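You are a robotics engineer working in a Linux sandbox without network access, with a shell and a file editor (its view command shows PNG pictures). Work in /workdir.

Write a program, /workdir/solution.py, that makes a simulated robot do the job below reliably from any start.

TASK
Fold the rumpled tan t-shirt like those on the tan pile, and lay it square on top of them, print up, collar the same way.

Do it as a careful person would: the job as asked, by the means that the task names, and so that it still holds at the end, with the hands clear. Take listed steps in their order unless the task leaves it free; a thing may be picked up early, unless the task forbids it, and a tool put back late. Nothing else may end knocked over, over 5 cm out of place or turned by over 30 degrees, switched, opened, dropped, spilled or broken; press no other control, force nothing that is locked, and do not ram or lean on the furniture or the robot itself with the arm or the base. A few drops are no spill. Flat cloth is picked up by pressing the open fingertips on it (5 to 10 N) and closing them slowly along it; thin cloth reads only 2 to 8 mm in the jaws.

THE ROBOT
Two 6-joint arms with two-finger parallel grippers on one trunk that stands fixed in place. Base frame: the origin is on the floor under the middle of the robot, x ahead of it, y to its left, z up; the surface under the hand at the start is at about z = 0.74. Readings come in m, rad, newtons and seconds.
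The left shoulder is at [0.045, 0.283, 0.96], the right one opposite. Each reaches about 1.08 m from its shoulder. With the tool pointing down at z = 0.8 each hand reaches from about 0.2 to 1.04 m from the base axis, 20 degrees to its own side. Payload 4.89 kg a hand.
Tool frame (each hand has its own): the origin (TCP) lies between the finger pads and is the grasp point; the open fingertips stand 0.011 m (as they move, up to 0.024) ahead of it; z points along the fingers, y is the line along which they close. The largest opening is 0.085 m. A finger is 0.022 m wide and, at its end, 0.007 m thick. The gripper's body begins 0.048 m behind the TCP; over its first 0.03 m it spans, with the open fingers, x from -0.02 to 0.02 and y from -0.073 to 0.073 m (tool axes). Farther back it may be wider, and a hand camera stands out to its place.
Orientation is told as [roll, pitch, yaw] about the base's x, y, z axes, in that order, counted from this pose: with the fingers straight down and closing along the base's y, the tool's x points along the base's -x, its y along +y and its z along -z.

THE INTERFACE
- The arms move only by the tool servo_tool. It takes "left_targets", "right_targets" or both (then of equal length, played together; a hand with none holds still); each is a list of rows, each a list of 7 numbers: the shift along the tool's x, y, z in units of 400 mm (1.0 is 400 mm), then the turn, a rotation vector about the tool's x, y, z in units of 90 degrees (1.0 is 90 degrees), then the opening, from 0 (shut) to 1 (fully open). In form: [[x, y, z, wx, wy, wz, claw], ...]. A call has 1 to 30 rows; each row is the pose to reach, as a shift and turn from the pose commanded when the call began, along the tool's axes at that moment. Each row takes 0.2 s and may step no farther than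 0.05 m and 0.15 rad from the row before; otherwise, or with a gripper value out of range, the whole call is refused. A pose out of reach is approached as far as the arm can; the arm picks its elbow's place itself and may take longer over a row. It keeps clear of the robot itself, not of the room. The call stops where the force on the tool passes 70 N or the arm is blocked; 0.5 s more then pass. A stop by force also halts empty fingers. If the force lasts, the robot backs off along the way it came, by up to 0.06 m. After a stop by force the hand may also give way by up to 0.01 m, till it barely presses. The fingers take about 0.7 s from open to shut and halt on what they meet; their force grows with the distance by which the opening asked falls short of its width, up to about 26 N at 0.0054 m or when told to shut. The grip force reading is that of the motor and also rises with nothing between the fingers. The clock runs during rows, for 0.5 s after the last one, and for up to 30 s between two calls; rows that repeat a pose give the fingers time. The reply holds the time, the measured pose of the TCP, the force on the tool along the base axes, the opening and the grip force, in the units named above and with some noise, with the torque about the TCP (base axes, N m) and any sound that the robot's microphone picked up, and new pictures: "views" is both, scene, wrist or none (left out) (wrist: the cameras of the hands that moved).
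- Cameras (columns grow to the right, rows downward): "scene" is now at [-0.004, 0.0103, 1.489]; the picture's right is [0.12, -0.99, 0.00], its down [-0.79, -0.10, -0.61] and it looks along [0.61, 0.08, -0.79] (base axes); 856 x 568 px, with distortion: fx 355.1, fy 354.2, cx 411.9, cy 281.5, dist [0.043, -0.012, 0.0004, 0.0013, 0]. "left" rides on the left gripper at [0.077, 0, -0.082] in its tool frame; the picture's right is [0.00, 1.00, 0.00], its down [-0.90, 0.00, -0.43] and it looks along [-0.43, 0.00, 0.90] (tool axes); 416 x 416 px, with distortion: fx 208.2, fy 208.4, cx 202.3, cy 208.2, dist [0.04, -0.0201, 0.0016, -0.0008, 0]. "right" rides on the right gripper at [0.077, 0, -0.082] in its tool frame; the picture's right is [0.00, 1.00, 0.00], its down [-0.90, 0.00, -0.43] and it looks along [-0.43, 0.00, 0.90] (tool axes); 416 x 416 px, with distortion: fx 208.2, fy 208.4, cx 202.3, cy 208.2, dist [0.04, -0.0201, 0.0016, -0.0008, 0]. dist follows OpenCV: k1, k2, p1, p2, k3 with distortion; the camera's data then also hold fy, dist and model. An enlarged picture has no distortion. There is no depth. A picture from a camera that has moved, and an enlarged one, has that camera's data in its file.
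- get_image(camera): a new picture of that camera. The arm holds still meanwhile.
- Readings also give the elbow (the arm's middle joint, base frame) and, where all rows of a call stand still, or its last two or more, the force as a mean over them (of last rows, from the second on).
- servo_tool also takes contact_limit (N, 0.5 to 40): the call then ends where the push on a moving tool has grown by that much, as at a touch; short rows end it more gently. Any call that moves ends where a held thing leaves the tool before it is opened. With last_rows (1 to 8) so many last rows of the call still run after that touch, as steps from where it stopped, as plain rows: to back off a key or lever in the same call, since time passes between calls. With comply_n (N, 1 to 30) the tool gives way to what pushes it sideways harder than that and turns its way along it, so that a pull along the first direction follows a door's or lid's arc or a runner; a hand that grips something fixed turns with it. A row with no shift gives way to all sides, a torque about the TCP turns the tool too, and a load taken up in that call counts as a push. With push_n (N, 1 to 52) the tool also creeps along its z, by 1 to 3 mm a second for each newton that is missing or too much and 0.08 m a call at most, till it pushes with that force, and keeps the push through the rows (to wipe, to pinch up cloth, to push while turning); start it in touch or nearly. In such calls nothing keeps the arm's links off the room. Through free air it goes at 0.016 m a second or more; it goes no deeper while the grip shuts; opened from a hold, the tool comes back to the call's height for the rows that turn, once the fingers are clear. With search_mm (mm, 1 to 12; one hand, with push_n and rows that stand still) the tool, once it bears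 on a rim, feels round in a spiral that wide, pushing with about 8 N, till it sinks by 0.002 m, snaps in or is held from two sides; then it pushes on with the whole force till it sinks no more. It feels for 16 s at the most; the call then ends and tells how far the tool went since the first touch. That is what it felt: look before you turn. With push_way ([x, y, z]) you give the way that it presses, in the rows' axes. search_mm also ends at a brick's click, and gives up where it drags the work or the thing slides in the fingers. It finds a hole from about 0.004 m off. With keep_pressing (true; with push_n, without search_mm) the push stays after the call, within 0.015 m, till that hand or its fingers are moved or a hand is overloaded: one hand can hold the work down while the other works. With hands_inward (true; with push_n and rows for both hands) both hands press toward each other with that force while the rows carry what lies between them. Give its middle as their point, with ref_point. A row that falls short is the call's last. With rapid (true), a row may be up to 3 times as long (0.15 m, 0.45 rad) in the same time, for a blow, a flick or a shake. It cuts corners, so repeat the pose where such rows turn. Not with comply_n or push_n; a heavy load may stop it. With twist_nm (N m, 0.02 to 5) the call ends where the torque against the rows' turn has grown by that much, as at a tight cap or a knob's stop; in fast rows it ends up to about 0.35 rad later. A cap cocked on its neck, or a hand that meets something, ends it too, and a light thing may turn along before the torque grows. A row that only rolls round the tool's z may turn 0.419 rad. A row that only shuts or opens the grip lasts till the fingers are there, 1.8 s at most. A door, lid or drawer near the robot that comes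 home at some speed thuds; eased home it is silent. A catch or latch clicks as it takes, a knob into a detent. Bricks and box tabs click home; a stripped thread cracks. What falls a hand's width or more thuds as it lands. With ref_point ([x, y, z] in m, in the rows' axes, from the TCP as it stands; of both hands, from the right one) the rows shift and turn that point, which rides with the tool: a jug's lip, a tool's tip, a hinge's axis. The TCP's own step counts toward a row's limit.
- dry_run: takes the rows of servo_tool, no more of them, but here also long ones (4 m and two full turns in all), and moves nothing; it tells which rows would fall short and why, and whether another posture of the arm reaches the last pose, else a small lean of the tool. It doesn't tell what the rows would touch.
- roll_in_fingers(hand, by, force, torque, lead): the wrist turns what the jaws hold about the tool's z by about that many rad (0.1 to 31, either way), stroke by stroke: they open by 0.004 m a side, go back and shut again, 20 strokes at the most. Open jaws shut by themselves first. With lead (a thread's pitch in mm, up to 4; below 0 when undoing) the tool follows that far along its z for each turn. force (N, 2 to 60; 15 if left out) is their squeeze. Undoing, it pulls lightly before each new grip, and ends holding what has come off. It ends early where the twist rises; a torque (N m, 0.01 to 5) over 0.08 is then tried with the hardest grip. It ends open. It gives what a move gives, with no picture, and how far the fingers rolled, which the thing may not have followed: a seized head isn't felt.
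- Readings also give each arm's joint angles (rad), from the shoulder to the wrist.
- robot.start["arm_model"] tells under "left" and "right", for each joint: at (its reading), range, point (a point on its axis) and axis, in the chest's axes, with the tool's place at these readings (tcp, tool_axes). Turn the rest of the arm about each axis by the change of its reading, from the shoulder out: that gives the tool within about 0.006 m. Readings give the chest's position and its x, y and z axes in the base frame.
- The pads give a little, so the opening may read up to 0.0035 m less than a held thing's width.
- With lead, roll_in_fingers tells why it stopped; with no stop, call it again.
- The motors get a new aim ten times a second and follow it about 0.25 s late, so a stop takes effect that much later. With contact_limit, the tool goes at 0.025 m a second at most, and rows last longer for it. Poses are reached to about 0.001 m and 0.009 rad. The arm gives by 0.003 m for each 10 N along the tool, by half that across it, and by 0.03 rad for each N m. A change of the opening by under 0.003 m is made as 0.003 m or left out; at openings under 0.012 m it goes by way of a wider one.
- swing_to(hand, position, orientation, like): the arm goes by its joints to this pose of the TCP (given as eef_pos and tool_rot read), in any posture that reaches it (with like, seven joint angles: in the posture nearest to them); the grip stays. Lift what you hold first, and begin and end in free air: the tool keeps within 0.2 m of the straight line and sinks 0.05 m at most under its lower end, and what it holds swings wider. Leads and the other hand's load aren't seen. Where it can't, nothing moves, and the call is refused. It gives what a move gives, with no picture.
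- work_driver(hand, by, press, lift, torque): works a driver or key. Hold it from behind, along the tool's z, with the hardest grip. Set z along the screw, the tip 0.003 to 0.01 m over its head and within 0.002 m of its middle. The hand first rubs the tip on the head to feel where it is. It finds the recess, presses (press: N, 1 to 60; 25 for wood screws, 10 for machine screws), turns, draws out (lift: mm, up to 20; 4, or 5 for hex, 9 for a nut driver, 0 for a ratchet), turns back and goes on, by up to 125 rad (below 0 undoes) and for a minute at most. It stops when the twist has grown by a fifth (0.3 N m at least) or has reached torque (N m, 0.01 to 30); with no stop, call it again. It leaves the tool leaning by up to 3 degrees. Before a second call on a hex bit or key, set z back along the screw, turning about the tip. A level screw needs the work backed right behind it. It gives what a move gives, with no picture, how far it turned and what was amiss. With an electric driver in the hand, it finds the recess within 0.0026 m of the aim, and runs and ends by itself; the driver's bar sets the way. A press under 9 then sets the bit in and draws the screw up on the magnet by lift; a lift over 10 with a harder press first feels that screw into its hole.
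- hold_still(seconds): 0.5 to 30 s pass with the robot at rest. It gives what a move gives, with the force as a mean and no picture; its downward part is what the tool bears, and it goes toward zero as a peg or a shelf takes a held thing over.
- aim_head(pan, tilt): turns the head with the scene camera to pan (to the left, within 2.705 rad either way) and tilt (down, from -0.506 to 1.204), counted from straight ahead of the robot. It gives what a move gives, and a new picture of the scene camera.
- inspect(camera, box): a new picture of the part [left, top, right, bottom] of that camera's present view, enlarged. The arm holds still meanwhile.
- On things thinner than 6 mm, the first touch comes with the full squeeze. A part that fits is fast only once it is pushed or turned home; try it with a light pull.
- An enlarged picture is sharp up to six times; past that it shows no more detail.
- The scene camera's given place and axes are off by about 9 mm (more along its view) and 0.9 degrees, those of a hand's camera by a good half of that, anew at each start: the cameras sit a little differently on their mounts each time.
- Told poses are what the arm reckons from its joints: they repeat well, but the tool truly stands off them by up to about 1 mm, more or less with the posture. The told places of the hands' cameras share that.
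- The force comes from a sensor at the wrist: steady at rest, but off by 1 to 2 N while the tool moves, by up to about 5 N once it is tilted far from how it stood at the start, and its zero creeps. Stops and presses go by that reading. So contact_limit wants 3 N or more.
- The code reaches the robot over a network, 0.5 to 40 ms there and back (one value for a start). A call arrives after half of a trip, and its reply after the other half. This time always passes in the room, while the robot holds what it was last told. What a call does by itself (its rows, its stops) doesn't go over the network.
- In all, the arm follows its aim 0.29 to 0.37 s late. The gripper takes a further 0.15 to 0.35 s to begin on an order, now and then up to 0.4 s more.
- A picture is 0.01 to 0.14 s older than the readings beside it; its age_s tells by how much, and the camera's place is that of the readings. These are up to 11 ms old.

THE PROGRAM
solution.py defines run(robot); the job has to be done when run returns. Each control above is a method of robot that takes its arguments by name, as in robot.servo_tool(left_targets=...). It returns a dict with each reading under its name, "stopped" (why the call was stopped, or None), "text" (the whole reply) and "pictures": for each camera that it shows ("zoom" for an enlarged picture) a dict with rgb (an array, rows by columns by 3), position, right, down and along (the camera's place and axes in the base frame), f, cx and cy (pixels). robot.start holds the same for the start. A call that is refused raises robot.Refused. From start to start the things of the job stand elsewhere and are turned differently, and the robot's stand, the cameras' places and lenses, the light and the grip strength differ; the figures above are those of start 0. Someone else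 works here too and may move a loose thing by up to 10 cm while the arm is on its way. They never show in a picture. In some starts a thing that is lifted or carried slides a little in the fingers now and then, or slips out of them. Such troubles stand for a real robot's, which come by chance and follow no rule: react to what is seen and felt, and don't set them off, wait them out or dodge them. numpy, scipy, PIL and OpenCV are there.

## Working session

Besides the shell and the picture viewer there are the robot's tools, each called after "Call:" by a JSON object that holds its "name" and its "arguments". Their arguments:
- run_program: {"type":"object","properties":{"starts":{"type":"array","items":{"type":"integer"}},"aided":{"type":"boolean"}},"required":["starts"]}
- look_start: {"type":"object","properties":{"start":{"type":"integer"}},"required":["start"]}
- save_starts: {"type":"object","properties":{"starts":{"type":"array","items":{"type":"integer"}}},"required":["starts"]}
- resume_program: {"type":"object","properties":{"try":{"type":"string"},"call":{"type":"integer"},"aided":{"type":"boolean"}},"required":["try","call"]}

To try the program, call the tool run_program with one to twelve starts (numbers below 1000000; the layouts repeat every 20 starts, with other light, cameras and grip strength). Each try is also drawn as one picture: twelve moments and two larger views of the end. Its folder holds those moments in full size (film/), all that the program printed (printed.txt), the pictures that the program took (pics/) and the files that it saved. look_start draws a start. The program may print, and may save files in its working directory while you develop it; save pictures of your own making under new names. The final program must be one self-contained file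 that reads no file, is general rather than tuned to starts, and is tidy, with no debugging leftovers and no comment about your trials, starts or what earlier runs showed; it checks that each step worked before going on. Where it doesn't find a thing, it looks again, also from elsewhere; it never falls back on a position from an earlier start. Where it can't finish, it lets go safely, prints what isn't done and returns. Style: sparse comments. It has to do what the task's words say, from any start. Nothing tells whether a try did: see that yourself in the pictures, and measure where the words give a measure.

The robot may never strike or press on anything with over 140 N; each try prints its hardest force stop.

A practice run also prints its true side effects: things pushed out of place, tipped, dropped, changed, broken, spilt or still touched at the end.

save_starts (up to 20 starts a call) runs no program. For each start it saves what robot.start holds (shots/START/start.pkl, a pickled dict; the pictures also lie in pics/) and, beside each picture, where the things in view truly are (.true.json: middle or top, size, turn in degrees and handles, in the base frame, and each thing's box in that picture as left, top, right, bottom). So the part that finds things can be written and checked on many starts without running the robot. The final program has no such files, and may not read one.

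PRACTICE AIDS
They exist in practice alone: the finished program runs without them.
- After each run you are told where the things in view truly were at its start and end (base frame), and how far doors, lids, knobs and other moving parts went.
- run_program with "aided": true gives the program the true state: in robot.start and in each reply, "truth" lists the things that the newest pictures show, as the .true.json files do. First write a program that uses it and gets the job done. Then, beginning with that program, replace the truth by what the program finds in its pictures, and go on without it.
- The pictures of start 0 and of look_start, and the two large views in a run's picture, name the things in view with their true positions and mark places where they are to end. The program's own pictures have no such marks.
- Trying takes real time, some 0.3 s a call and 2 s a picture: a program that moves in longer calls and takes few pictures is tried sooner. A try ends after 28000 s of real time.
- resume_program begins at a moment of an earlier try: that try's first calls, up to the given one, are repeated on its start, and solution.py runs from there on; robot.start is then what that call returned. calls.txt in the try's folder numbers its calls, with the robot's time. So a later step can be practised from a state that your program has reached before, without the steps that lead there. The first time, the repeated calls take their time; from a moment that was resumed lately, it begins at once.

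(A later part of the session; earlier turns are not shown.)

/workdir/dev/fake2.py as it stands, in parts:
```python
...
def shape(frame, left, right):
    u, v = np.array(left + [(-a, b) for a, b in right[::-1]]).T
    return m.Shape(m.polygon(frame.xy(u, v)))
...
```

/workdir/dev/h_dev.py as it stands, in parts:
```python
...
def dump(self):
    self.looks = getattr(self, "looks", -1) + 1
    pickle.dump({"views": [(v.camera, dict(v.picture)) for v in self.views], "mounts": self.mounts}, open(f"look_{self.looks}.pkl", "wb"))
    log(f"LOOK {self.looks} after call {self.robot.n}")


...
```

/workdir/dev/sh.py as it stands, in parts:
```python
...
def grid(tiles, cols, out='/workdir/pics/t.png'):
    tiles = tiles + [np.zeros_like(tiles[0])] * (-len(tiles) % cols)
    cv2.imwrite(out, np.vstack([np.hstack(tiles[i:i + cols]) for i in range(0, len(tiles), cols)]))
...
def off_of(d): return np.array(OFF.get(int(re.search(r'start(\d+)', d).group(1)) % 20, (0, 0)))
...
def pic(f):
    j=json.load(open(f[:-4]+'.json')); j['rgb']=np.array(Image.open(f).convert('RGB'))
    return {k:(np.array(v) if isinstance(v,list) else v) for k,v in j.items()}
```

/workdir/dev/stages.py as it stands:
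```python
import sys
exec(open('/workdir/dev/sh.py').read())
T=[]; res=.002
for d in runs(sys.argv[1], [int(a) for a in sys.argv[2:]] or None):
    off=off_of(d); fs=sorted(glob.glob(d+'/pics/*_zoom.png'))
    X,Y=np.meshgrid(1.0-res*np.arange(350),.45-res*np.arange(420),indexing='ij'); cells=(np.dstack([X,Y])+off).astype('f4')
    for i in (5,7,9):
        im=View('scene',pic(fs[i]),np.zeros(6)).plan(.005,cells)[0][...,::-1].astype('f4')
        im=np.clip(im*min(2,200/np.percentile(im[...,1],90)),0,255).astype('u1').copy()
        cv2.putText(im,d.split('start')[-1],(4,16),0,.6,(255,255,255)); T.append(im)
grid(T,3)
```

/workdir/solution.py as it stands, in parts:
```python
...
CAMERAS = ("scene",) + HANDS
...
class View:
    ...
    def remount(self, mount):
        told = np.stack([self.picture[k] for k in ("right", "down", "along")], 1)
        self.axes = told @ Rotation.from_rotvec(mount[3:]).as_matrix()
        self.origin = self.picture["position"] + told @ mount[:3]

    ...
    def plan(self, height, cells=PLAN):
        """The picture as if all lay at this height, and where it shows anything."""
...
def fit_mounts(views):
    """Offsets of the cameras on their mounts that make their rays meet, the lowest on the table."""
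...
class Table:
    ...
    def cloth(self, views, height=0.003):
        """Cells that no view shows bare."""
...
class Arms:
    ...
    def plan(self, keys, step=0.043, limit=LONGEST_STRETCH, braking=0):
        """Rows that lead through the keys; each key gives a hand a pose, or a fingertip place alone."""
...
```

Call:
{"name": "run_program", "arguments": {"starts": [245,249,239,234,226,227,230,232,221,222,228,243]}}

```text
start 245: the program ran to its end; ended at 213 s after 84 calls; force stops 0; side effects: none; picture: runs/031_start245/film.png
truly, at the start (base frame, m): tan t-shirt middle [0.582, -0.064, 0.751], its own corners (two of the hem, then the upper outer ends) [[0.659, -0.091, 0.764], [0.417, 0.006, 0.763], [0.697, -0.348, 0.741], [0.471, 0.219, 0.741]], the middle of its top edge [0.774, 0.026, 0.742], 46% lying open; folded tan t-shirt middle [0.566, -0.612, 0.769], turned -89.0 degrees; folded tan t-shirt middle [0.572, -0.608, 0.749], turned -91.0 degrees; stew carton middle [0.674, 0.609, 0.809], turned -91.0 degrees
truly, at the end (base frame, m): tan t-shirt middle [0.54, -0.612, 0.792], its own corners (two of the hem, then the upper outer ends) [[0.677, -0.594, 0.787], [0.672, -0.656, 0.793], [0.531, -0.606, 0.784], [0.609, -0.671, 0.803]], the middle of its top edge [0.723, -0.616, 0.781], 28% lying open; folded tan t-shirt middle [0.567, -0.612, 0.769], turned -89.0 degrees; folded tan t-shirt middle [0.572, -0.608, 0.749], turned -91.0 degrees

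start 249: the program ran to its end; ended at 202 s after 81 calls; force stops 0; side effects: none; picture: runs/031_start249/film.png
truly, at the start (base frame, m): tan t-shirt middle [0.613, -0.06, 0.751], its own corners (two of the hem, then the upper outer ends) [[0.68, -0.107, 0.764], [0.475, 0.054, 0.764], [0.645, -0.365, 0.741], [0.586, 0.243, 0.741]], the middle of its top edge [0.823, -0.026, 0.742], 46% lying open; folded tan t-shirt middle [0.566, -0.612, 0.769], turned -89.0 degrees; folded tan t-shirt middle [0.572, -0.608, 0.749], turned -91.0 degrees
truly, at the end (base frame, m): tan t-shirt middle [0.536, -0.604, 0.794], its own corners (two of the hem, then the upper outer ends) [[0.678, -0.566, 0.786], [0.656, -0.632, 0.797], [0.502, -0.615, 0.784], [0.597, -0.635, 0.804]], the middle of its top edge [0.719, -0.605, 0.781], 27% lying open; folded tan t-shirt middle [0.567, -0.612, 0.769], turned -89.0 degrees; folded tan t-shirt middle [0.572, -0.608, 0.749], turned -91.0 degrees

start 239: the program ran to its end; ended at 231 s after 92 calls; force stops 0; side effects: none; picture: runs/031_start239/film.png
truly, at the start (base frame, m): tan t-shirt middle [0.669, 0.007, 0.751], its own corners (two of the hem, then the upper outer ends) [[0.736, -0.039, 0.764], [0.53, 0.121, 0.763], [0.702, -0.297, 0.741], [0.64, 0.31, 0.741]], the middle of its top edge [0.879, 0.042, 0.742], 46% lying open; folded tan t-shirt middle [0.616, -0.563, 0.769], turned -89.0 degrees; folded tan t-shirt middle [0.622, -0.558, 0.749], turned -91.0 degrees; stew carton middle [0.724, 0.659, 0.809], turned -91.0 degrees
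truly, at the end (base frame, m): tan t-shirt middle [0.569, -0.539, 0.791], its own corners (two of the hem, then the upper outer ends) [[0.714, -0.472, 0.781], [0.419, -0.403, 0.742], [0.555, -0.715, 0.786], [0.577, -0.502, 0.78]], the middle of its top edge [0.784, -0.574, 0.781], 31% lying open; folded tan t-shirt middle [0.616, -0.563, 0.769], turned -89.0 degrees; folded tan t-shirt middle [0.622, -0.558, 0.749], turned -91.0 degrees
The shirt is not neatly folded on the pile: the print does not lie like that of the pile

start 234: the program ran to its end; ended at 233 s after 92 calls; force stops 0; side effects: none; picture: runs/031_start234/film.png
truly, at the start (base frame, m): tan t-shirt middle [0.639, 0.075, 0.751], its own corners (two of the hem, then the upper outer ends) [[0.704, 0.026, 0.764], [0.504, 0.194, 0.763], [0.66, -0.23, 0.741], [0.621, 0.379, 0.741]], the middle of its top edge [0.849, 0.102, 0.742], 46% lying open; folded tan t-shirt middle [0.616, -0.513, 0.769], turned -89.0 degrees; folded tan t-shirt middle [0.622, -0.508, 0.749], turned -91.0 degrees
truly, at the end (base frame, m): tan t-shirt middle [0.595, -0.521, 0.793], its own corners (two of the hem, then the upper outer ends) [[0.739, -0.475, 0.795], [0.709, -0.532, 0.795], [0.589, -0.503, 0.785], [0.65, -0.556, 0.801]], the middle of its top edge [0.772, -0.505, 0.781], 27% lying open; folded tan t-shirt middle [0.616, -0.513, 0.769], turned -89.0 degrees; folded tan t-shirt middle [0.622, -0.508, 0.749], turned -91.0 degrees

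start 226: the program ran to its end; ended at 199 s after 78 calls; force stops 0; side effects: none; picture: runs/031_start226/film.png
truly, at the start (base frame, m): tan t-shirt middle [0.545, -0.041, 0.751], its own corners (two of the hem, then the upper outer ends) [[0.621, -0.069, 0.764], [0.381, 0.031, 0.763], [0.657, -0.326, 0.741], [0.437, 0.243, 0.741]], the middle of its top edge [0.738, 0.047, 0.742], 46% lying open; folded tan t-shirt middle [0.566, -0.563, 0.769], turned -89.0 degrees; folded tan t-shirt middle [0.572, -0.558, 0.749], turned -91.0 degrees; stew carton middle [0.674, 0.659, 0.809], turned -91.0 degrees
truly, at the end (base frame, m): tan t-shirt middle [0.544, -0.562, 0.794], its own corners (two of the hem, then the upper outer ends) [[0.695, -0.544, 0.781], [0.679, -0.593, 0.794], [0.492, -0.589, 0.792], [0.588, -0.622, 0.804]], the middle of its top edge [0.721, -0.555, 0.781], 26% lying open; folded tan t-shirt middle [0.566, -0.563, 0.769], turned -89.0 degrees; folded tan t-shirt middle [0.572, -0.558, 0.749], turned -91.0 degrees

start 227: the program ran to its end; ended at 214 s after 86 calls; force stops 0; side effects: none; picture: runs/031_start227/film.png
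truly, at the start (base frame, m): tan t-shirt middle [0.661, 0.041, 0.751], its own corners (two of the hem, then the upper outer ends) [[0.722, -0.012, 0.764], [0.535, 0.17, 0.764], [0.66, -0.265, 0.741], [0.665, 0.345, 0.741]], the middle of its top edge [0.873, 0.053, 0.742], 46% lying open; folded tan t-shirt middle [0.616, -0.563, 0.769], turned -89.0 degrees; folded tan t-shirt middle [0.622, -0.558, 0.749], turned -91.0 degrees
truly, at the end (base frame, m): tan t-shirt middle [0.59, -0.566, 0.794], its own corners (two of the hem, then the upper outer ends) [[0.733, -0.539, 0.784], [0.717, -0.58, 0.789], [0.541, -0.641, 0.788], [0.637, -0.579, 0.802]], the middle of its top edge [0.775, -0.565, 0.781], 26% lying open; folded tan t-shirt middle [0.616, -0.563, 0.769], turned -89.0 degrees; folded tan t-shirt middle [0.622, -0.558, 0.749], turned -91.0 degrees

start 230: the program ran to its end; ended at 235 s after 95 calls; force stops 0; side effects: none; picture: runs/031_start230/film.png
truly, at the start (base frame, m): tan t-shirt middle [0.551, 0.04, 0.751], its own corners (two of the hem, then the upper outer ends) [[0.627, 0.01, 0.764], [0.389, 0.117, 0.763], [0.655, -0.249, 0.741], [0.452, 0.327, 0.741]], the middle of its top edge [0.747, 0.123, 0.742], 46% lying open; folded tan t-shirt middle [0.516, -0.513, 0.769], turned -89.0 degrees; folded tan t-shirt middle [0.522, -0.508, 0.749], turned -91.0 degrees
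truly, at the end (base frame, m): tan t-shirt middle [0.493, -0.515, 0.792], its own corners (two of the hem, then the upper outer ends) [[0.634, -0.479, 0.782], [0.635, -0.562, 0.791], [0.461, -0.518, 0.784], [0.543, -0.535, 0.79]], the middle of its top edge [0.682, -0.515, 0.781], 29% lying open; folded tan t-shirt middle [0.516, -0.513, 0.769], turned -89.0 degrees; folded tan t-shirt middle [0.522, -0.508, 0.749], turned -91.0 degrees
The shirt is not neatly folded on the pile: the shirt does not lie square on the pile

start 232: the program ran to its end; ended at 239 s after 92 calls; force stops 0; side effects: none; picture: runs/031_start232/film.png
truly, at the start (base frame, m): tan t-shirt middle [0.656, 0.123, 0.751], its own corners (two of the hem, then the upper outer ends) [[0.728, 0.087, 0.764], [0.501, 0.216, 0.763], [0.732, -0.173, 0.741], [0.584, 0.419, 0.741]], the middle of its top edge [0.858, 0.188, 0.742], 46% lying open
truly, at the end (base frame, m): tan t-shirt middle [0.592, -0.469, 0.794], its own corners (two of the hem, then the upper outer ends) [[0.728, -0.456, 0.784], [0.707, -0.49, 0.792], [0.555, -0.484, 0.786], [0.652, -0.522, 0.8]], the middle of its top edge [0.763, -0.45, 0.781], 26% lying open; folded tan t-shirt middle [0.616, -0.463, 0.769], turned -89.0 degrees; folded tan t-shirt middle [0.622, -0.458, 0.749], turned -91.0 degrees

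start 221: the program ran to its end; ended at 206 s after 81 calls; force stops 0; side effects: none; picture: runs/031_start221/film.png
truly, at the start (base frame, m): tan t-shirt middle [0.557, 0.055, 0.751], its own corners (two of the hem, then the upper outer ends) [[0.625, 0.011, 0.764], [0.414, 0.164, 0.764], [0.6, -0.248, 0.741], [0.518, 0.357, 0.741]], the middle of its top edge [0.765, 0.098, 0.742], 46% lying open; folded tan t-shirt middle [0.516, -0.563, 0.769], turned -89.0 degrees; folded tan t-shirt middle [0.522, -0.558, 0.749], turned -91.0 degrees
truly, at the end (base frame, m): tan t-shirt middle [0.499, -0.565, 0.794], its own corners (two of the hem, then the upper outer ends) [[0.64, -0.529, 0.782], [0.637, -0.622, 0.79], [0.454, -0.611, 0.791], [0.562, -0.624, 0.807]], the middle of its top edge [0.675, -0.556, 0.781], 26% lying open; folded tan t-shirt middle [0.516, -0.563, 0.769], turned -89.0 degrees; folded tan t-shirt middle [0.522, -0.558, 0.749], turned -91.0 degrees

start 222: the program ran to its end; ended at 212 s after 80 calls; force stops 0; side effects: none; picture: runs/031_start222/film.png
truly, at the start (base frame, m): tan t-shirt middle [0.482, 0.017, 0.751], its own corners (two of the hem, then the upper outer ends) [[0.555, -0.017, 0.764], [0.324, 0.105, 0.764], [0.567, -0.277, 0.741], [0.401, 0.311, 0.741]], the middle of its top edge [0.682, 0.088, 0.742], 46% lying open; stew carton middle [0.624, 0.659, 0.809], turned -91.0 degrees; folded tan t-shirt middle [0.516, -0.563, 0.769], turned -89.0 degrees; folded tan t-shirt middle [0.522, -0.558, 0.749], turned -91.0 degrees; heater sleeve middle [0.624, 0.706, 0.806], turned -91.0 degrees
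truly, at the end (base frame, m): tan t-shirt middle [0.492, -0.568, 0.792], its own corners (two of the hem, then the upper outer ends) [[0.632, -0.528, 0.786], [0.627, -0.596, 0.791], [0.481, -0.548, 0.784], [0.549, -0.591, 0.791]], the middle of its top edge [0.677, -0.563, 0.781], 29% lying open; folded tan t-shirt middle [0.516, -0.563, 0.769], turned -89.0 degrees; folded tan t-shirt middle [0.522, -0.558, 0.749], turned -91.0 degrees

start 228: the program ran to its end; ended at 222 s after 84 calls; force stops 0; side effects: none; picture: runs/031_start228/film.png
truly, at the start (base frame, m): tan t-shirt middle [0.534, 0.013, 0.751], its own corners (two of the hem, then the upper outer ends) [[0.609, -0.017, 0.764], [0.373, 0.092, 0.763], [0.636, -0.277, 0.741], [0.437, 0.301, 0.741]], the middle of its top edge [0.73, 0.094, 0.742], 46% lying open; folded tan t-shirt middle [0.516, -0.563, 0.769], turned -89.0 degrees; folded tan t-shirt middle [0.522, -0.558, 0.749], turned -91.0 degrees
truly, at the end (base frame, m): tan t-shirt middle [0.492, -0.568, 0.794], its own corners (two of the hem, then the upper outer ends) [[0.622, -0.524, 0.785], [0.617, -0.579, 0.789], [0.451, -0.584, 0.785], [0.569, -0.614, 0.804]], the middle of its top edge [0.667, -0.551, 0.781], 25% lying open; folded tan t-shirt middle [0.516, -0.563, 0.769], turned -89.0 degrees; folded tan t-shirt middle [0.522, -0.558, 0.749], turned -91.0 degrees

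start 243: the program ran to its end; ended at 214 s after 80 calls; force stops 0; side effects: none; picture: runs/031_start243/film.png
truly, at the start (base frame, m): tan t-shirt middle [0.474, -0.05, 0.751], its own corners (two of the hem, then the upper outer ends) [[0.545, -0.09, 0.764], [0.324, 0.049, 0.764], [0.537, -0.35, 0.741], [0.415, 0.248, 0.741]], the middle of its top edge [0.679, 0.005, 0.742], 46% lying open; folded tan t-shirt middle [0.516, -0.563, 0.769], turned -89.0 degrees; folded tan t-shirt middle [0.522, -0.558, 0.749], turned -91.0 degrees
truly, at the end (base frame, m): tan t-shirt middle [0.494, -0.569, 0.793], its own corners (two of the hem, then the upper outer ends) [[0.64, -0.546, 0.784], [0.613, -0.596, 0.791], [0.461, -0.613, 0.793], [0.544, -0.623, 0.801]], the middle of its top edge [0.673, -0.551, 0.781], 27% lying open; folded tan t-shirt middle [0.516, -0.563, 0.769], turned -89.0 degrees; folded tan t-shirt middle [0.522, -0.558, 0.749], turned -91.0 degrees
```

```bash
cd /workdir && python dev/judge.py 031; cat runs/031_start239/calls.txt | tail -42 | cut -c1-220; ls runs/031_start239/pics | grep png | tail -22
```

```text
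start221 beyond pile 18 mm pile (np.float64(281.0), np.int64(365)) now (np.float64(278.0), np.int64(369))
start222 beyond pile 20 mm pile (np.float64(276.0), np.int64(359)) now (np.float64(297.0), np.int64(367))
start226 beyond pile 11 mm pile (np.float64(272.0), np.int64(353)) now (np.float64(274.0), np.int64(355))
start227 beyond pile 15 mm pile (np.float64(277.0), np.int64(358)) now (np.float64(271.0), np.int64(368))
start228 beyond pile 13 mm pile (np.float64(281.0), np.int64(367)) now (np.float64(275.0), np.int64(373))
start230 beyond pile 23 mm pile (np.float64(273.0), np.int64(355)) now (np.float64(305.0), np.int64(369))
start232 beyond pile 11 mm pile (np.float64(272.0), np.int64(355)) now (np.float64(275.0), np.int64(359))
start234 beyond pile 16 mm pile (np.float64(278.0), np.int64(364)) now (np.float64(284.0), np.int64(376))
start239 beyond pile 38 mm pile (np.float64(276.0), np.int64(360)) now (np.float64(291.0), np.int64(382))
start243 beyond pile 13 mm pile (np.float64(279.0), np.int64(363)) now (np.float64(285.0), np.int64(373))
start245 beyond pile 23 mm pile (np.float64(278.0), np.int64(363)) now (np.float64(286.5), np.int64(377))
start249 beyond pile 20 mm pile (np.float64(273.5), np.int64(353)) now (np.float64(284.0), np.int64(363))
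51 127.3 s inspect
52 133.3 s servo_tool
53 133.3 s inspect
54 135.1 s servo_tool
55 136.4 s servo_tool
56 138.6 s servo_tool
57 144.3 s servo_tool
58 146.3 s servo_tool
59 147.7 s servo_tool
60 153.9 s servo_tool
61 155.2 s servo_tool
62 157.4 s servo_tool
63 161.6 s servo_tool
64 161.6 s inspect
65 168.1 s servo_tool
66 168.1 s inspect
67 170.0 s servo_tool
68 171.3 s servo_tool
69 174.3 s servo_tool
70 175.2 s servo_tool
71 176.7 s servo_tool
72 178.0 s servo_tool
73 179.5 s servo_tool
74 185.6 s servo_tool
75 185.6 s inspect
76 191.8 s servo_tool
77 191.8 s inspect
78 193.7 s servo_tool
79 194.9 s servo_tool
80 196.2 s servo_tool
81 198.5 s servo_tool
82 200.4 s servo_tool
83 202.1 s servo_tool
84 202.4 s inspect
85 209.1 s servo_tool
86 213.2 s servo_tool
87 216.1 s servo_tool
88 218.2 s servo_tool
89 225.6 s servo_tool
90 228.2 s servo_tool
91 228.3 s inspect
92 230.6 s servo_tool
054_zoom.png
065_left.png
065_right.png
067_zoom.png
069_zoom.png
082_left.png
082_right.png
083_zoom.png
086_zoom.png
095_left.png
095_right.png
096_zoom.png
099_zoom.png
105_left.png
105_right.png
107_zoom.png
113_left.png
113_right.png
115_left.png
115_right.png
116_zoom.png
117_right.png
```

View /workdir/pics/t.png

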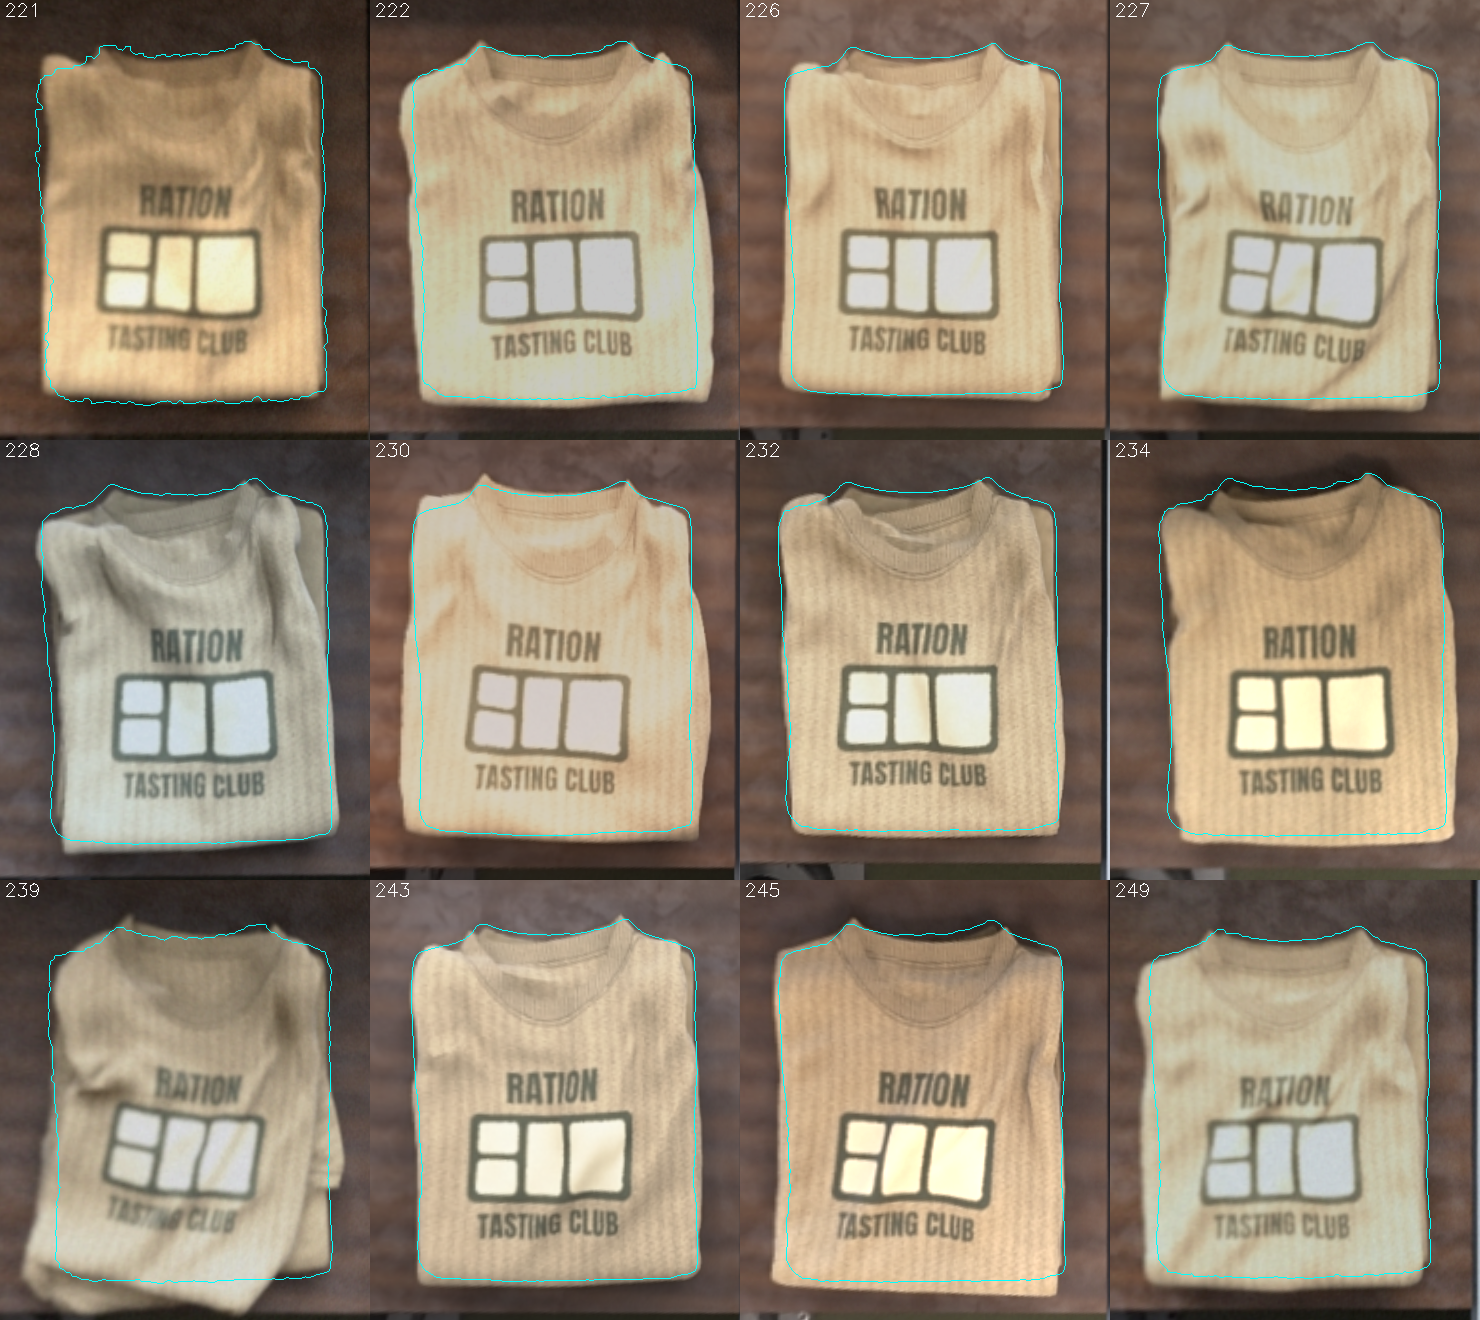

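View /workdir/runs/031_start239/film.png

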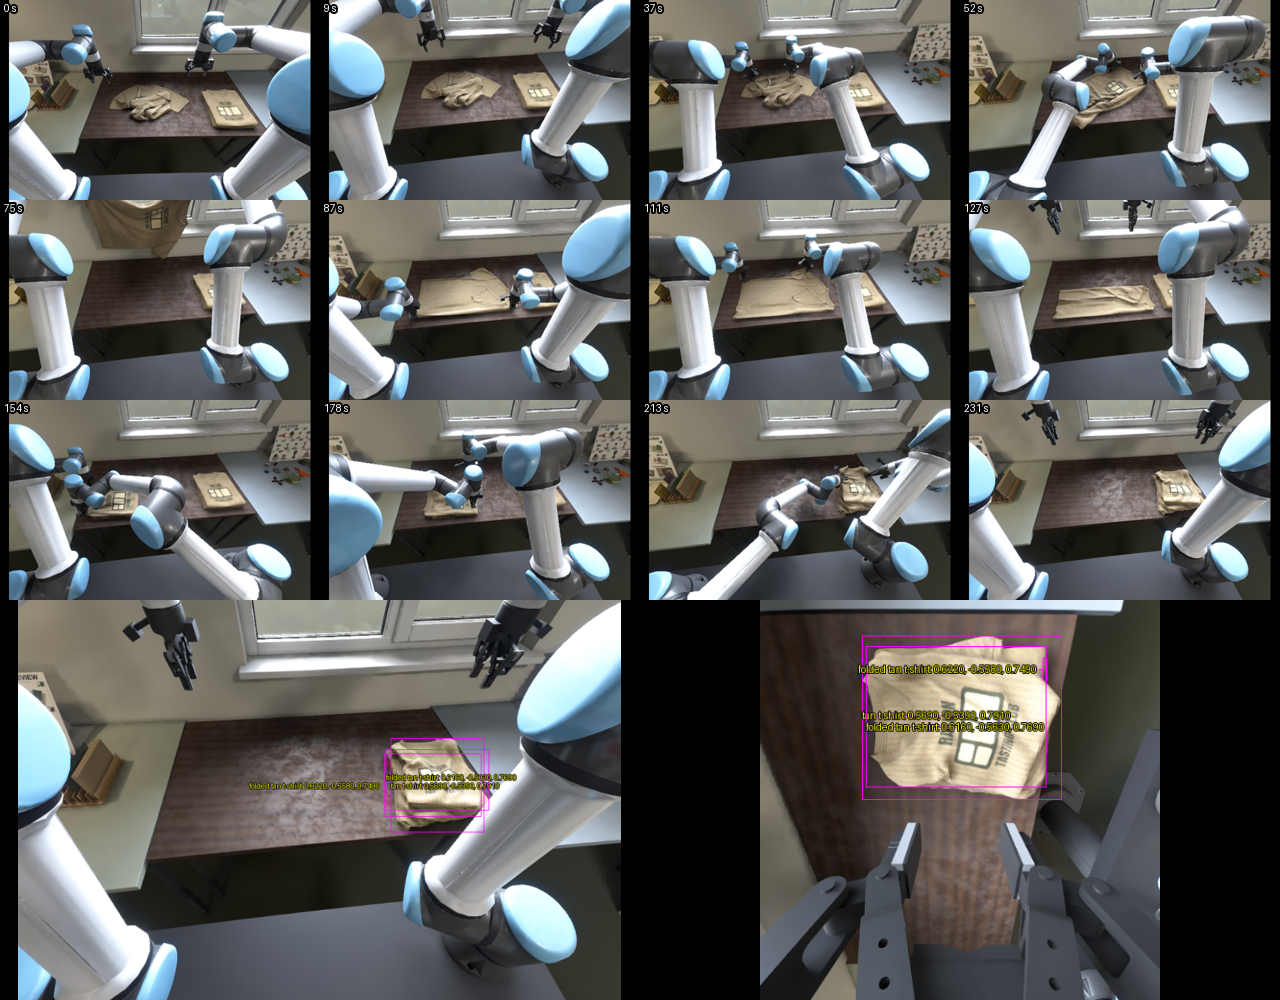

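```bash
cd /workdir && python - <<'EOF'
exec(open('/workdir/dev/sh.py').read())
T=[]
def rd(f): return cv2.resize(cv2.imread(f),(416,416))
for n in (239,227,234):
    d=f'runs/031_start{n}'; off=off_of(d); fs=sorted(glob.glob(d+'/pics/*_zoom.png')); L=sorted(glob.glob(d+'/pics/*_left.png'))
    print(n,[os.path.basename(f)[:3] for f in fs],[os.path.basename(f)[:3] for f in L],[round(pic(f)['position'][2],2) for f in L])
    low=[f for f in L if pic(f)['position'][2]<1.0]
    res=.0011
    X,Y=np.meshgrid(.76-res*np.arange(416),.42-res*np.arange(416),indexing='ij'); cells=(np.dstack([X,Y])+off).astype('f4')
    before=[f for f in L if f<low[0]][-1]
    T.append(View('left',pic(before),np.zeros(6)).plan(.015,cells)[0][...,::-1].astype('u1'))
    T+= [rd(low[0]),rd(low[0].replace('left','right'))]
    nz=[f for f in fs if f>low[0]][0]
    im=cv2.imread(nz); print(im.shape); h,w=im.shape[:2]; T.append(cv2.resize(im[:, :h],(416,416)))
grid(T,4,'/workdir/pics/u.png')
EOF
python dev/stages.py 031 230 222 239 226; sed -n '/    def pinch/,/    def let_go/p' solution.py
```

```text
239 ['003', '011', '014', '029', '032', '051', '054', '067', '069', '083', '086', '096', '099', '107', '116'] ['000', '002', '004', '005', '007', '010', '027', '049', '065', '082', '095', '105', '113', '115'] [np.float64(1.09), np.float64(1.24), np.float64(1.1), np.float64(1.16), np.float64(1.07), np.float64(1.24), np.float64(1.24), np.float64(1.24), np.float64(1.24), np.float64(1.24), np.float64(1.24), np.float64(0.93), np.float64(1.18), np.float64(1.24)]
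(569, 856, 3)
227 ['003', '012', '015', '027', '030', '050', '053', '064', '066', '078', '080', '091', '094', '102', '111'] ['000', '002', '004', '006', '007', '011', '025', '048', '062', '076', '090', '100', '108', '110'] [np.float64(1.09), np.float64(1.24), np.float64(1.1), np.float64(1.16), np.float64(1.07), np.float64(1.24), np.float64(1.24), np.float64(1.24), np.float64(1.24), np.float64(1.24), np.float64(1.24), np.float64(0.93), np.float64(1.18), np.float64(1.24)]
(569, 856, 3)
234 ['003', '011', '014', '029', '032', '054', '056', '067', '071', '082', '086', '096', '099', '107', '116'] ['000', '002', '004', '005', '007', '010', '027', '052', '065', '081', '095', '105', '113', '114'] [np.float64(1.17), np.float64(1.24), np.float64(1.1), np.float64(1.16), np.float64(1.07), np.float64(1.24), np.float64(1.24), np.float64(1.24), np.float64(1.24), np.float64(1.24), np.float64(1.24), np.float64(0.93), np.float64(1.18), np.float64(1.24)]
(569, 856, 3)
    def pinch(self, force=8, thickness=0.004, towards=None):
        """Shuts the pressed fingertips along the cloth; the finger on the side that towards gives stays in its place."""
        self.press(force, thickness)
        if towards:
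            gaps = np.linspace(self.opening, 0.014, 2 + int(self.opening / 0.009))[1:].tolist()
            ways = {hand: flat(towards[hand]) - abs(self.pose(hand)[1][2, 1]) * UP for hand in HANDS}
            self.play([{hand: (self.tip(hand) + ways[hand] * (self.opening - gap) / 2, self.pose(hand)[1]) for hand in HANDS}
                       for gap in gaps], gaps, push_n=force)
        self.grip(0, push_n=force)
        self.tighten()

    def tighten(self):
        """Cloth gives way after the fingers have halted on it, so a slack grip is eased and shut anew."""
        for _ in range(2):
            slack = [hand for hand in self.holding() if self.now[hand + "_grip_force"] < FIRM_GRIP]
            if slack:
                self.grip(max(0.006, *(self.now[hand + "_opening"] + 0.001 for hand in slack)), hands=slack)
                self.grip(0, hands=slack)

    def let_go(self, opening=0.025, sweep=None, wider=0):
```

View /workdir/pics/u.png

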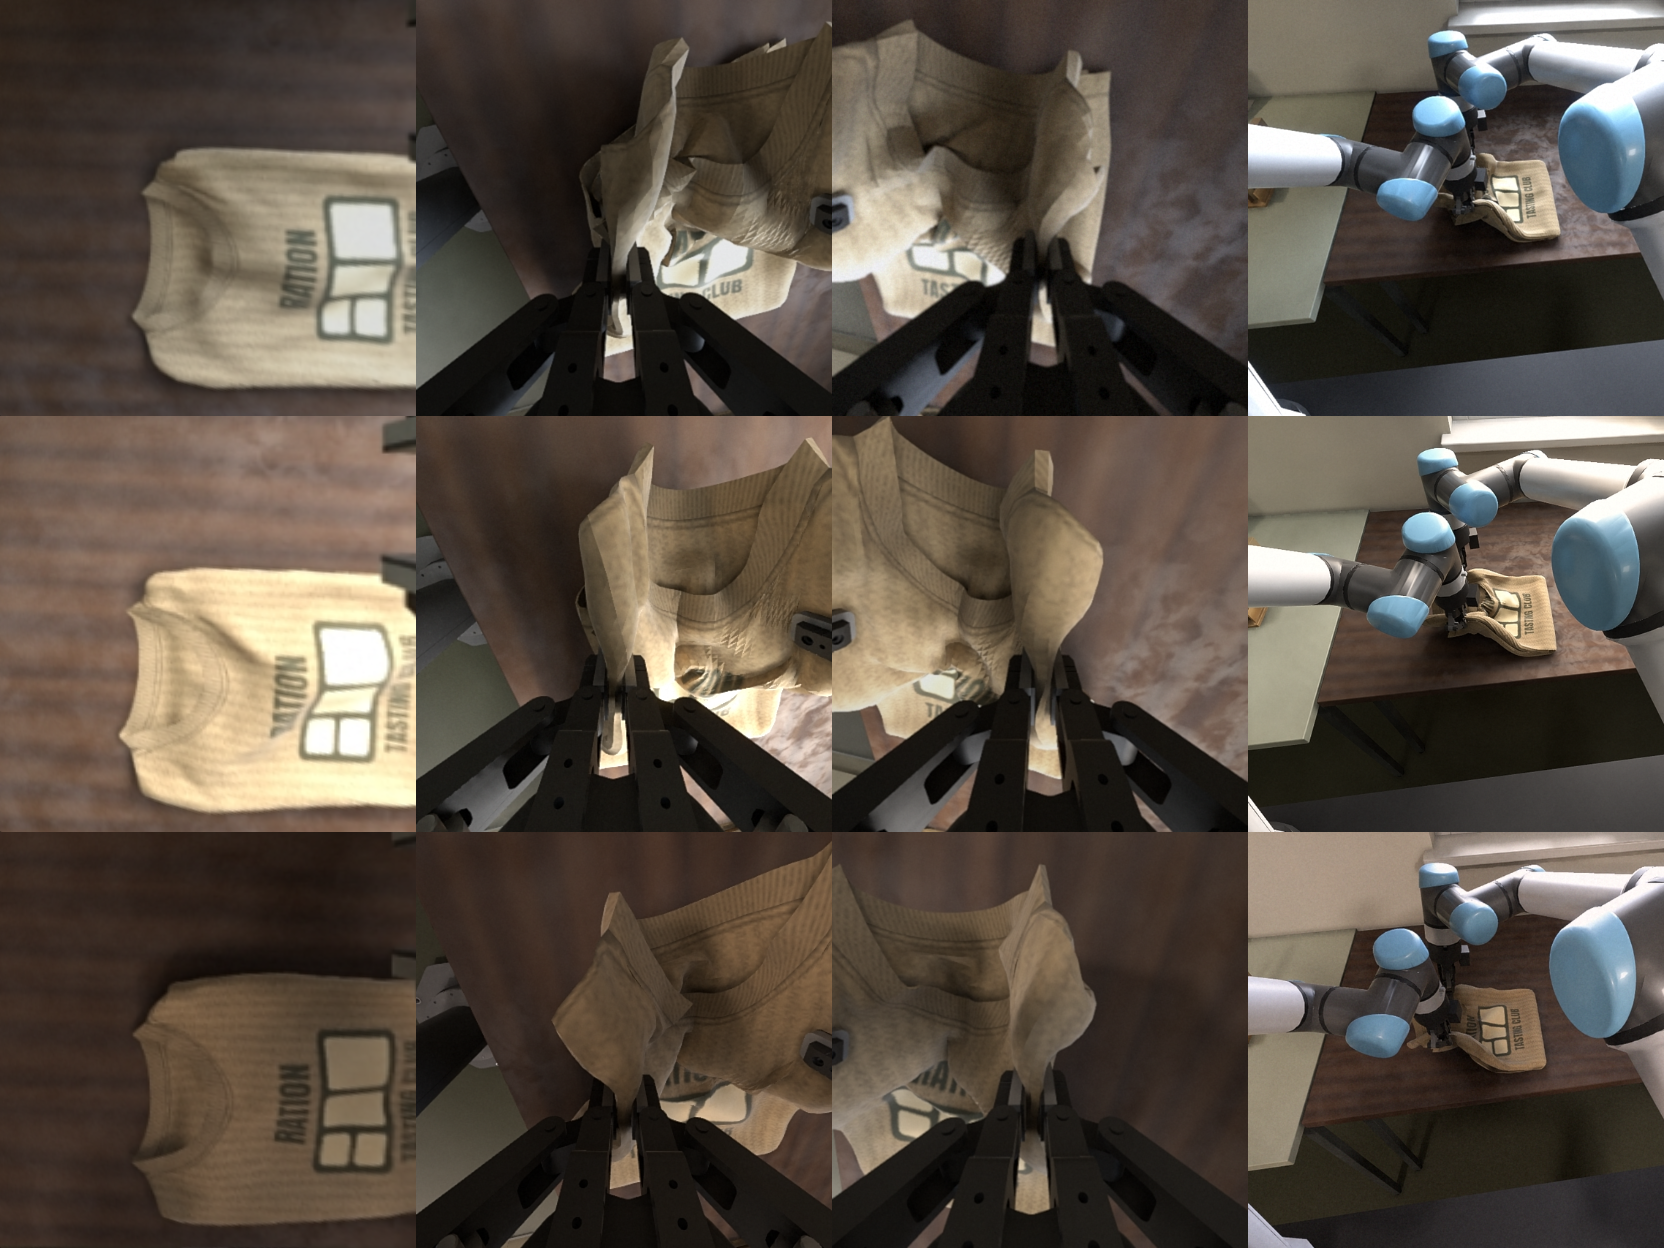

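View /workdir/pics/t.png

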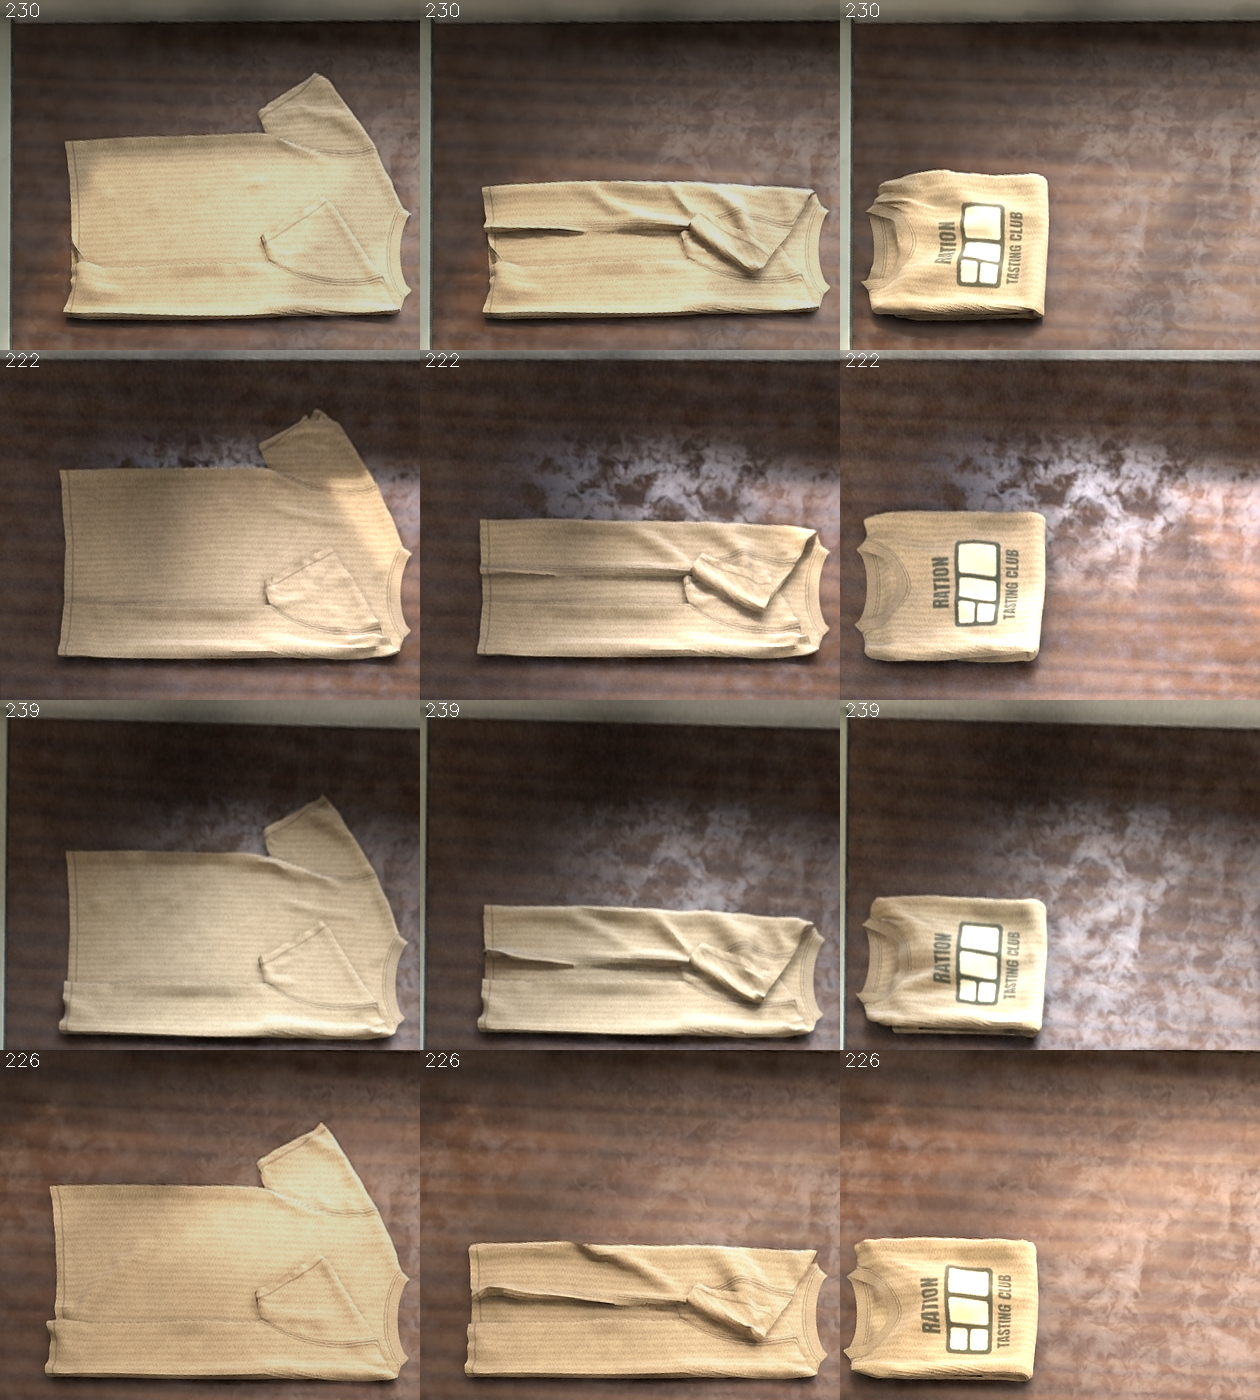

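```bash
cd /workdir && cat > dev/replay.py <<'EOF'
import sys
exec(open('/workdir/dev/sh.py').read())
exec(open('/workdir/solution.py').read())
class Stop(Exception): pass
def load(d):
    g=lambda c: sorted(glob.glob(f'{d}/pics/*_{c}.png'))
    return g('zoom'), g('left'), g('right')
def setup(d):
    Z,L,R=load(d)
    mk=lambda c,f: View(c,pic(f),mounts[c])
    mounts={c:np.zeros(6) for c in CAMERAS}
    cache=d+'/mounts.pkl'
    def survey(): return [mk('scene',Z[0])]+[v for l,r in zip(L[1:5],R[1:5]) for v in (mk('left',l),mk('right',r))]
    if os.path.exists(cache): mounts=pickle.load(open(cache,'rb'))
    else:
        mounts=fit_mounts(survey()); pickle.dump(mounts,open(cache,'wb'))
    S=survey(); t=Table(S[0]); t.cloth(S,.02)
    return t,mounts,Z,L,R
EOF
sed -n '/^class View/,/^class Shape/p' solution.py; cat runs/031_start230/calls.txt | tail -34 | cut -c1-100 | tr '\n' ';'; ls runs/031_start230/pics | grep png | tail -22 | tr '\n' ' '
```

```text
class View:
    def __init__(self, camera, picture, mount):
        self.camera, self.picture = camera, picture
        self.remount(mount)

    def remount(self, mount):
        told = np.stack([self.picture[k] for k in ("right", "down", "along")], 1)
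        self.axes = told @ Rotation.from_rotvec(mount[3:]).as_matrix()
        self.origin = self.picture["position"] + told @ mount[:3]

    def pixels(self, xy, height):
        p = self.picture
        d = xy @ self.axes[:2].astype("f4") + ((at((0, 0), height) - self.origin) @ self.axes).astype("f4")
        x, y = (d[..., i] / np.maximum(d[..., 2], 1e-3) for i in (0, 1))
        k1, k2, p1, p2, k3 = np.float32(p.get("dist", [0] * 5))
        r2 = np.minimum(x * x + y * y, 3)
        radial = 1 + r2 * (k1 + r2 * (k2 + r2 * k3))
        col = p["cx"] + p["f"] * (x * radial + 2 * p1 * x * y + p2 * (r2 + 2 * x * x))
        row = p["cy"] + p.get("fy", p["f"]) * (y * radial + 2 * p2 * x * y + p1 * (r2 + 2 * y * y))
        return np.where(r2 < 3, col, -9).astype("f4"), row.astype("f4")

    def plan(self, height, cells=PLAN):
        """The picture as if all lay at this height, and where it shows anything."""
        col, row = self.pixels(cells, height)
        rgb = np.ascontiguousarray(self.picture["rgb"])
        above_fingers = self.picture["cy"] + 0.11 * self.picture["f"]
        last_row = rgb.shape[0] - 3 if self.camera == "scene" else above_fingers
        seen = (col > 2) & (col < rgb.shape[1] - 3) & (row > 2) & (row < last_row)
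        return cv2.remap(rgb, col, row, cv2.INTER_LINEAR), seen


def shared_rays(views, reach, half=11, height=0.01):
    """Rays (camera axes) from each view to small marks that at least three of them show."""
    plans = [view.plan(height) for view in views]
    images = [detail(rgb) for rgb, _ in plans]
    span = half + reach
    inner = np.pad(np.ones((PLAN_ROWS - 2 * span, PLAN_COLS - 2 * span), bool), span)
    usable = [grown(seen, -1.5 * half * CELL) & inner for _, seen in plans]
    shared = (usable[0] & (sum(usable) > 2)).astype("u1")
    rays = []
    for c, r in cv2.goodFeaturesToTrack(images[0], 400, 0.003, 10, mask=shared, blockSize=9)[:, 0].astype(int):
        mark = images[0][r - half:r + half + 1, c - half:c + half + 1]
        found = np.zeros((len(views), 3))
        for i, view in enumerate(views):
            if not usable[i][r, c]:
                continue
            around = images[i][r - span:r + span + 1, c - span:c + span + 1]
            fit = cv2.matchTemplate(around, mark, cv2.TM_CCOEFF_NORMED)
            _, best, _, (a, b) = cv2.minMaxLoc(fit)
            rival = cv2.circle(fit.copy(), (a, b), 4, -1, -1).max()
            if best < max(0.75, rival + 0.06) or max(abs(a - reach), abs(b - reach)) == reach:
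                continue
            before, after = vec(fit[b, a - 1], fit[b - 1, a]), vec(fit[b, a + 1], fit[b + 1, a])
            px = vec(c + a, r + b) - reach + 0.5 * (before - after) / (before + after - 2 * best - 1e-6)
            ray = (at(to_xy(px), height) - view.origin) @ view.axes
            found[i] = ray / length(ray)
        if found.any(1).sum() > 2:
            rays.append(found)
    return np.array(rays)


def fit_mounts(views):
    """Offsets of the cameras on their mounts that make their rays meet, the lowest on the table."""
    def meet(x, rays, weight):
        mounts = dict(zip(CAMERAS, x.reshape(3, 6) * MOUNT_SPREAD))
        for view in views:
            view.remount(mounts[view.camera])
        d = np.einsum("vij,kvj->kvi", np.array([view.axes for view in views]), rays)
        origins = np.array([view.origin for view in views])
        across = (np.eye(3) - d[..., :, None] * d[..., None, :]) * weight[..., None, None]
        points = np.linalg.solve(across.sum(1), np.einsum("kvij,vj->ki", across, origins)[..., None])[..., 0]
        gaps = points[:, None] - origins
        return points[:, 2], (gaps - d * (gaps * d).sum(-1, keepdims=True)) * (weight > 0)[..., None]

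    def errors(x):
        heights, gaps = meet(x, rays, weight)
        sag = heights[flat].mean() - TABLE - 0.001
        return np.r_[(gaps * np.sqrt(weight)[..., None]).ravel() / 0.002, x, sag / 0.0007]

    x = np.zeros(18)
    for reach in (24, 16):
        rays = shared_rays(views, reach)
        if len(rays) < 20:
            break
        weight = rays.any(-1) * 1.0
        for scale in (0.008, 0.004, 0.002, 0.002):
            heights, gaps = meet(x, rays, weight)
            sure = length(gaps).max(1) <= max(2 * scale, np.median(length(gaps).max(1)))
            flat = sure & (abs(heights - np.percentile(heights[sure], 10, method="nearest")) < 0.003)
            weight = rays.any(-1) / (1 + (length(gaps) / scale) ** 2) ** 2
            now = errors(x)
            slopes = np.stack([(errors(x + 0.01 * e) - now) / 0.01 for e in np.eye(18)], 1)
            x = x - np.linalg.lstsq(slopes, now, rcond=None)[0]
        meet(x, rays, weight)
    return dict(zip(CAMERAS, x.reshape(3, 6) * MOUNT_SPREAD))


def drift(before, after, mask, height):
    """How far the thing under the mask has clearly moved between two views."""
    old, new = (np.clip(detail(view.plan(height)[0]), -0.08, 0.08) for view in (before, after))
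    mask, reach = grown(mask, 0.01), 80
    x, y, w, h = cv2.boundingRect(mask.astype("u1"))
    mark = (old * mask)[y:y + h, x:x + w]
    around = np.pad(new, reach)[y:y + h + 2 * reach, x:x + w + 2 * reach]
    fit = cv2.matchTemplate(around, mark, cv2.TM_CCORR) / (mark**2).sum()
    _, best, _, place = cv2.minMaxLoc(fit)
    moved = best > max(0.35, 1.6 * fit[reach - 2:reach + 3, reach - 2:reach + 3].max())
    return (to_xy(place) - to_xy((reach, reach))) * moved


def chest(view, collar, margin, height):
    """The fine detail of the part where the print belongs."""
    u, v = np.meshgrid(np.arange(-0.09 - margin, 0.09 + margin, CELL), np.arange(0.13 - margin, 0.33 + margin, CELL))
    grey = np.log(blur(view.plan(height, collar.xy(u, v))[0][..., 1], 2.5) + 12)
    return np.clip(grey - blur(grey, 9), -0.15, 0.15)


class Shape:
62 156.5 s servo_tool;63 158.8 s servo_tool;64 163.7 s servo_tool;65 163.7 s inspect;66 172.0 s servo_tool;67 173.6 s servo_tool;68 173.7 s inspect;69 175.5 s servo_tool;70 176.7 s servo_tool;71 179.7 s servo_tool;72 181.1 s servo_tool;73 183.1 s servo_tool;74 184.3 s servo_tool;75 185.8 s servo_tool;76 191.6 s servo_tool;77 191.6 s inspect;78 197.7 s servo_tool;79 197.7 s inspect;80 199.4 s servo_tool;81 200.6 s servo_tool;82 201.8 s servo_tool;83 203.1 s servo_tool;84 205.3 s servo_tool;85 207.5 s servo_tool;86 209.1 s servo_tool;87 209.3 s inspect;88 216.0 s servo_tool;89 219.9 s servo_tool;90 221.1 s servo_tool;91 223.1 s servo_tool;92 230.4 s servo_tool;93 232.8 s servo_tool;94 232.8 s inspect;95 235.2 s servo_tool;056_zoom.png 065_left.png 065_right.png 067_zoom.png 071_zoom.png 084_left.png 084_right.png 085_zoom.png 089_zoom.png 098_left.png 098_right.png 100_zoom.png 102_zoom.png 110_left.png 110_right.png 111_zoom.png 117_left.png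 117_right.png 119_left.png 119_right.png 120_zoom.png 121_right.png 
```

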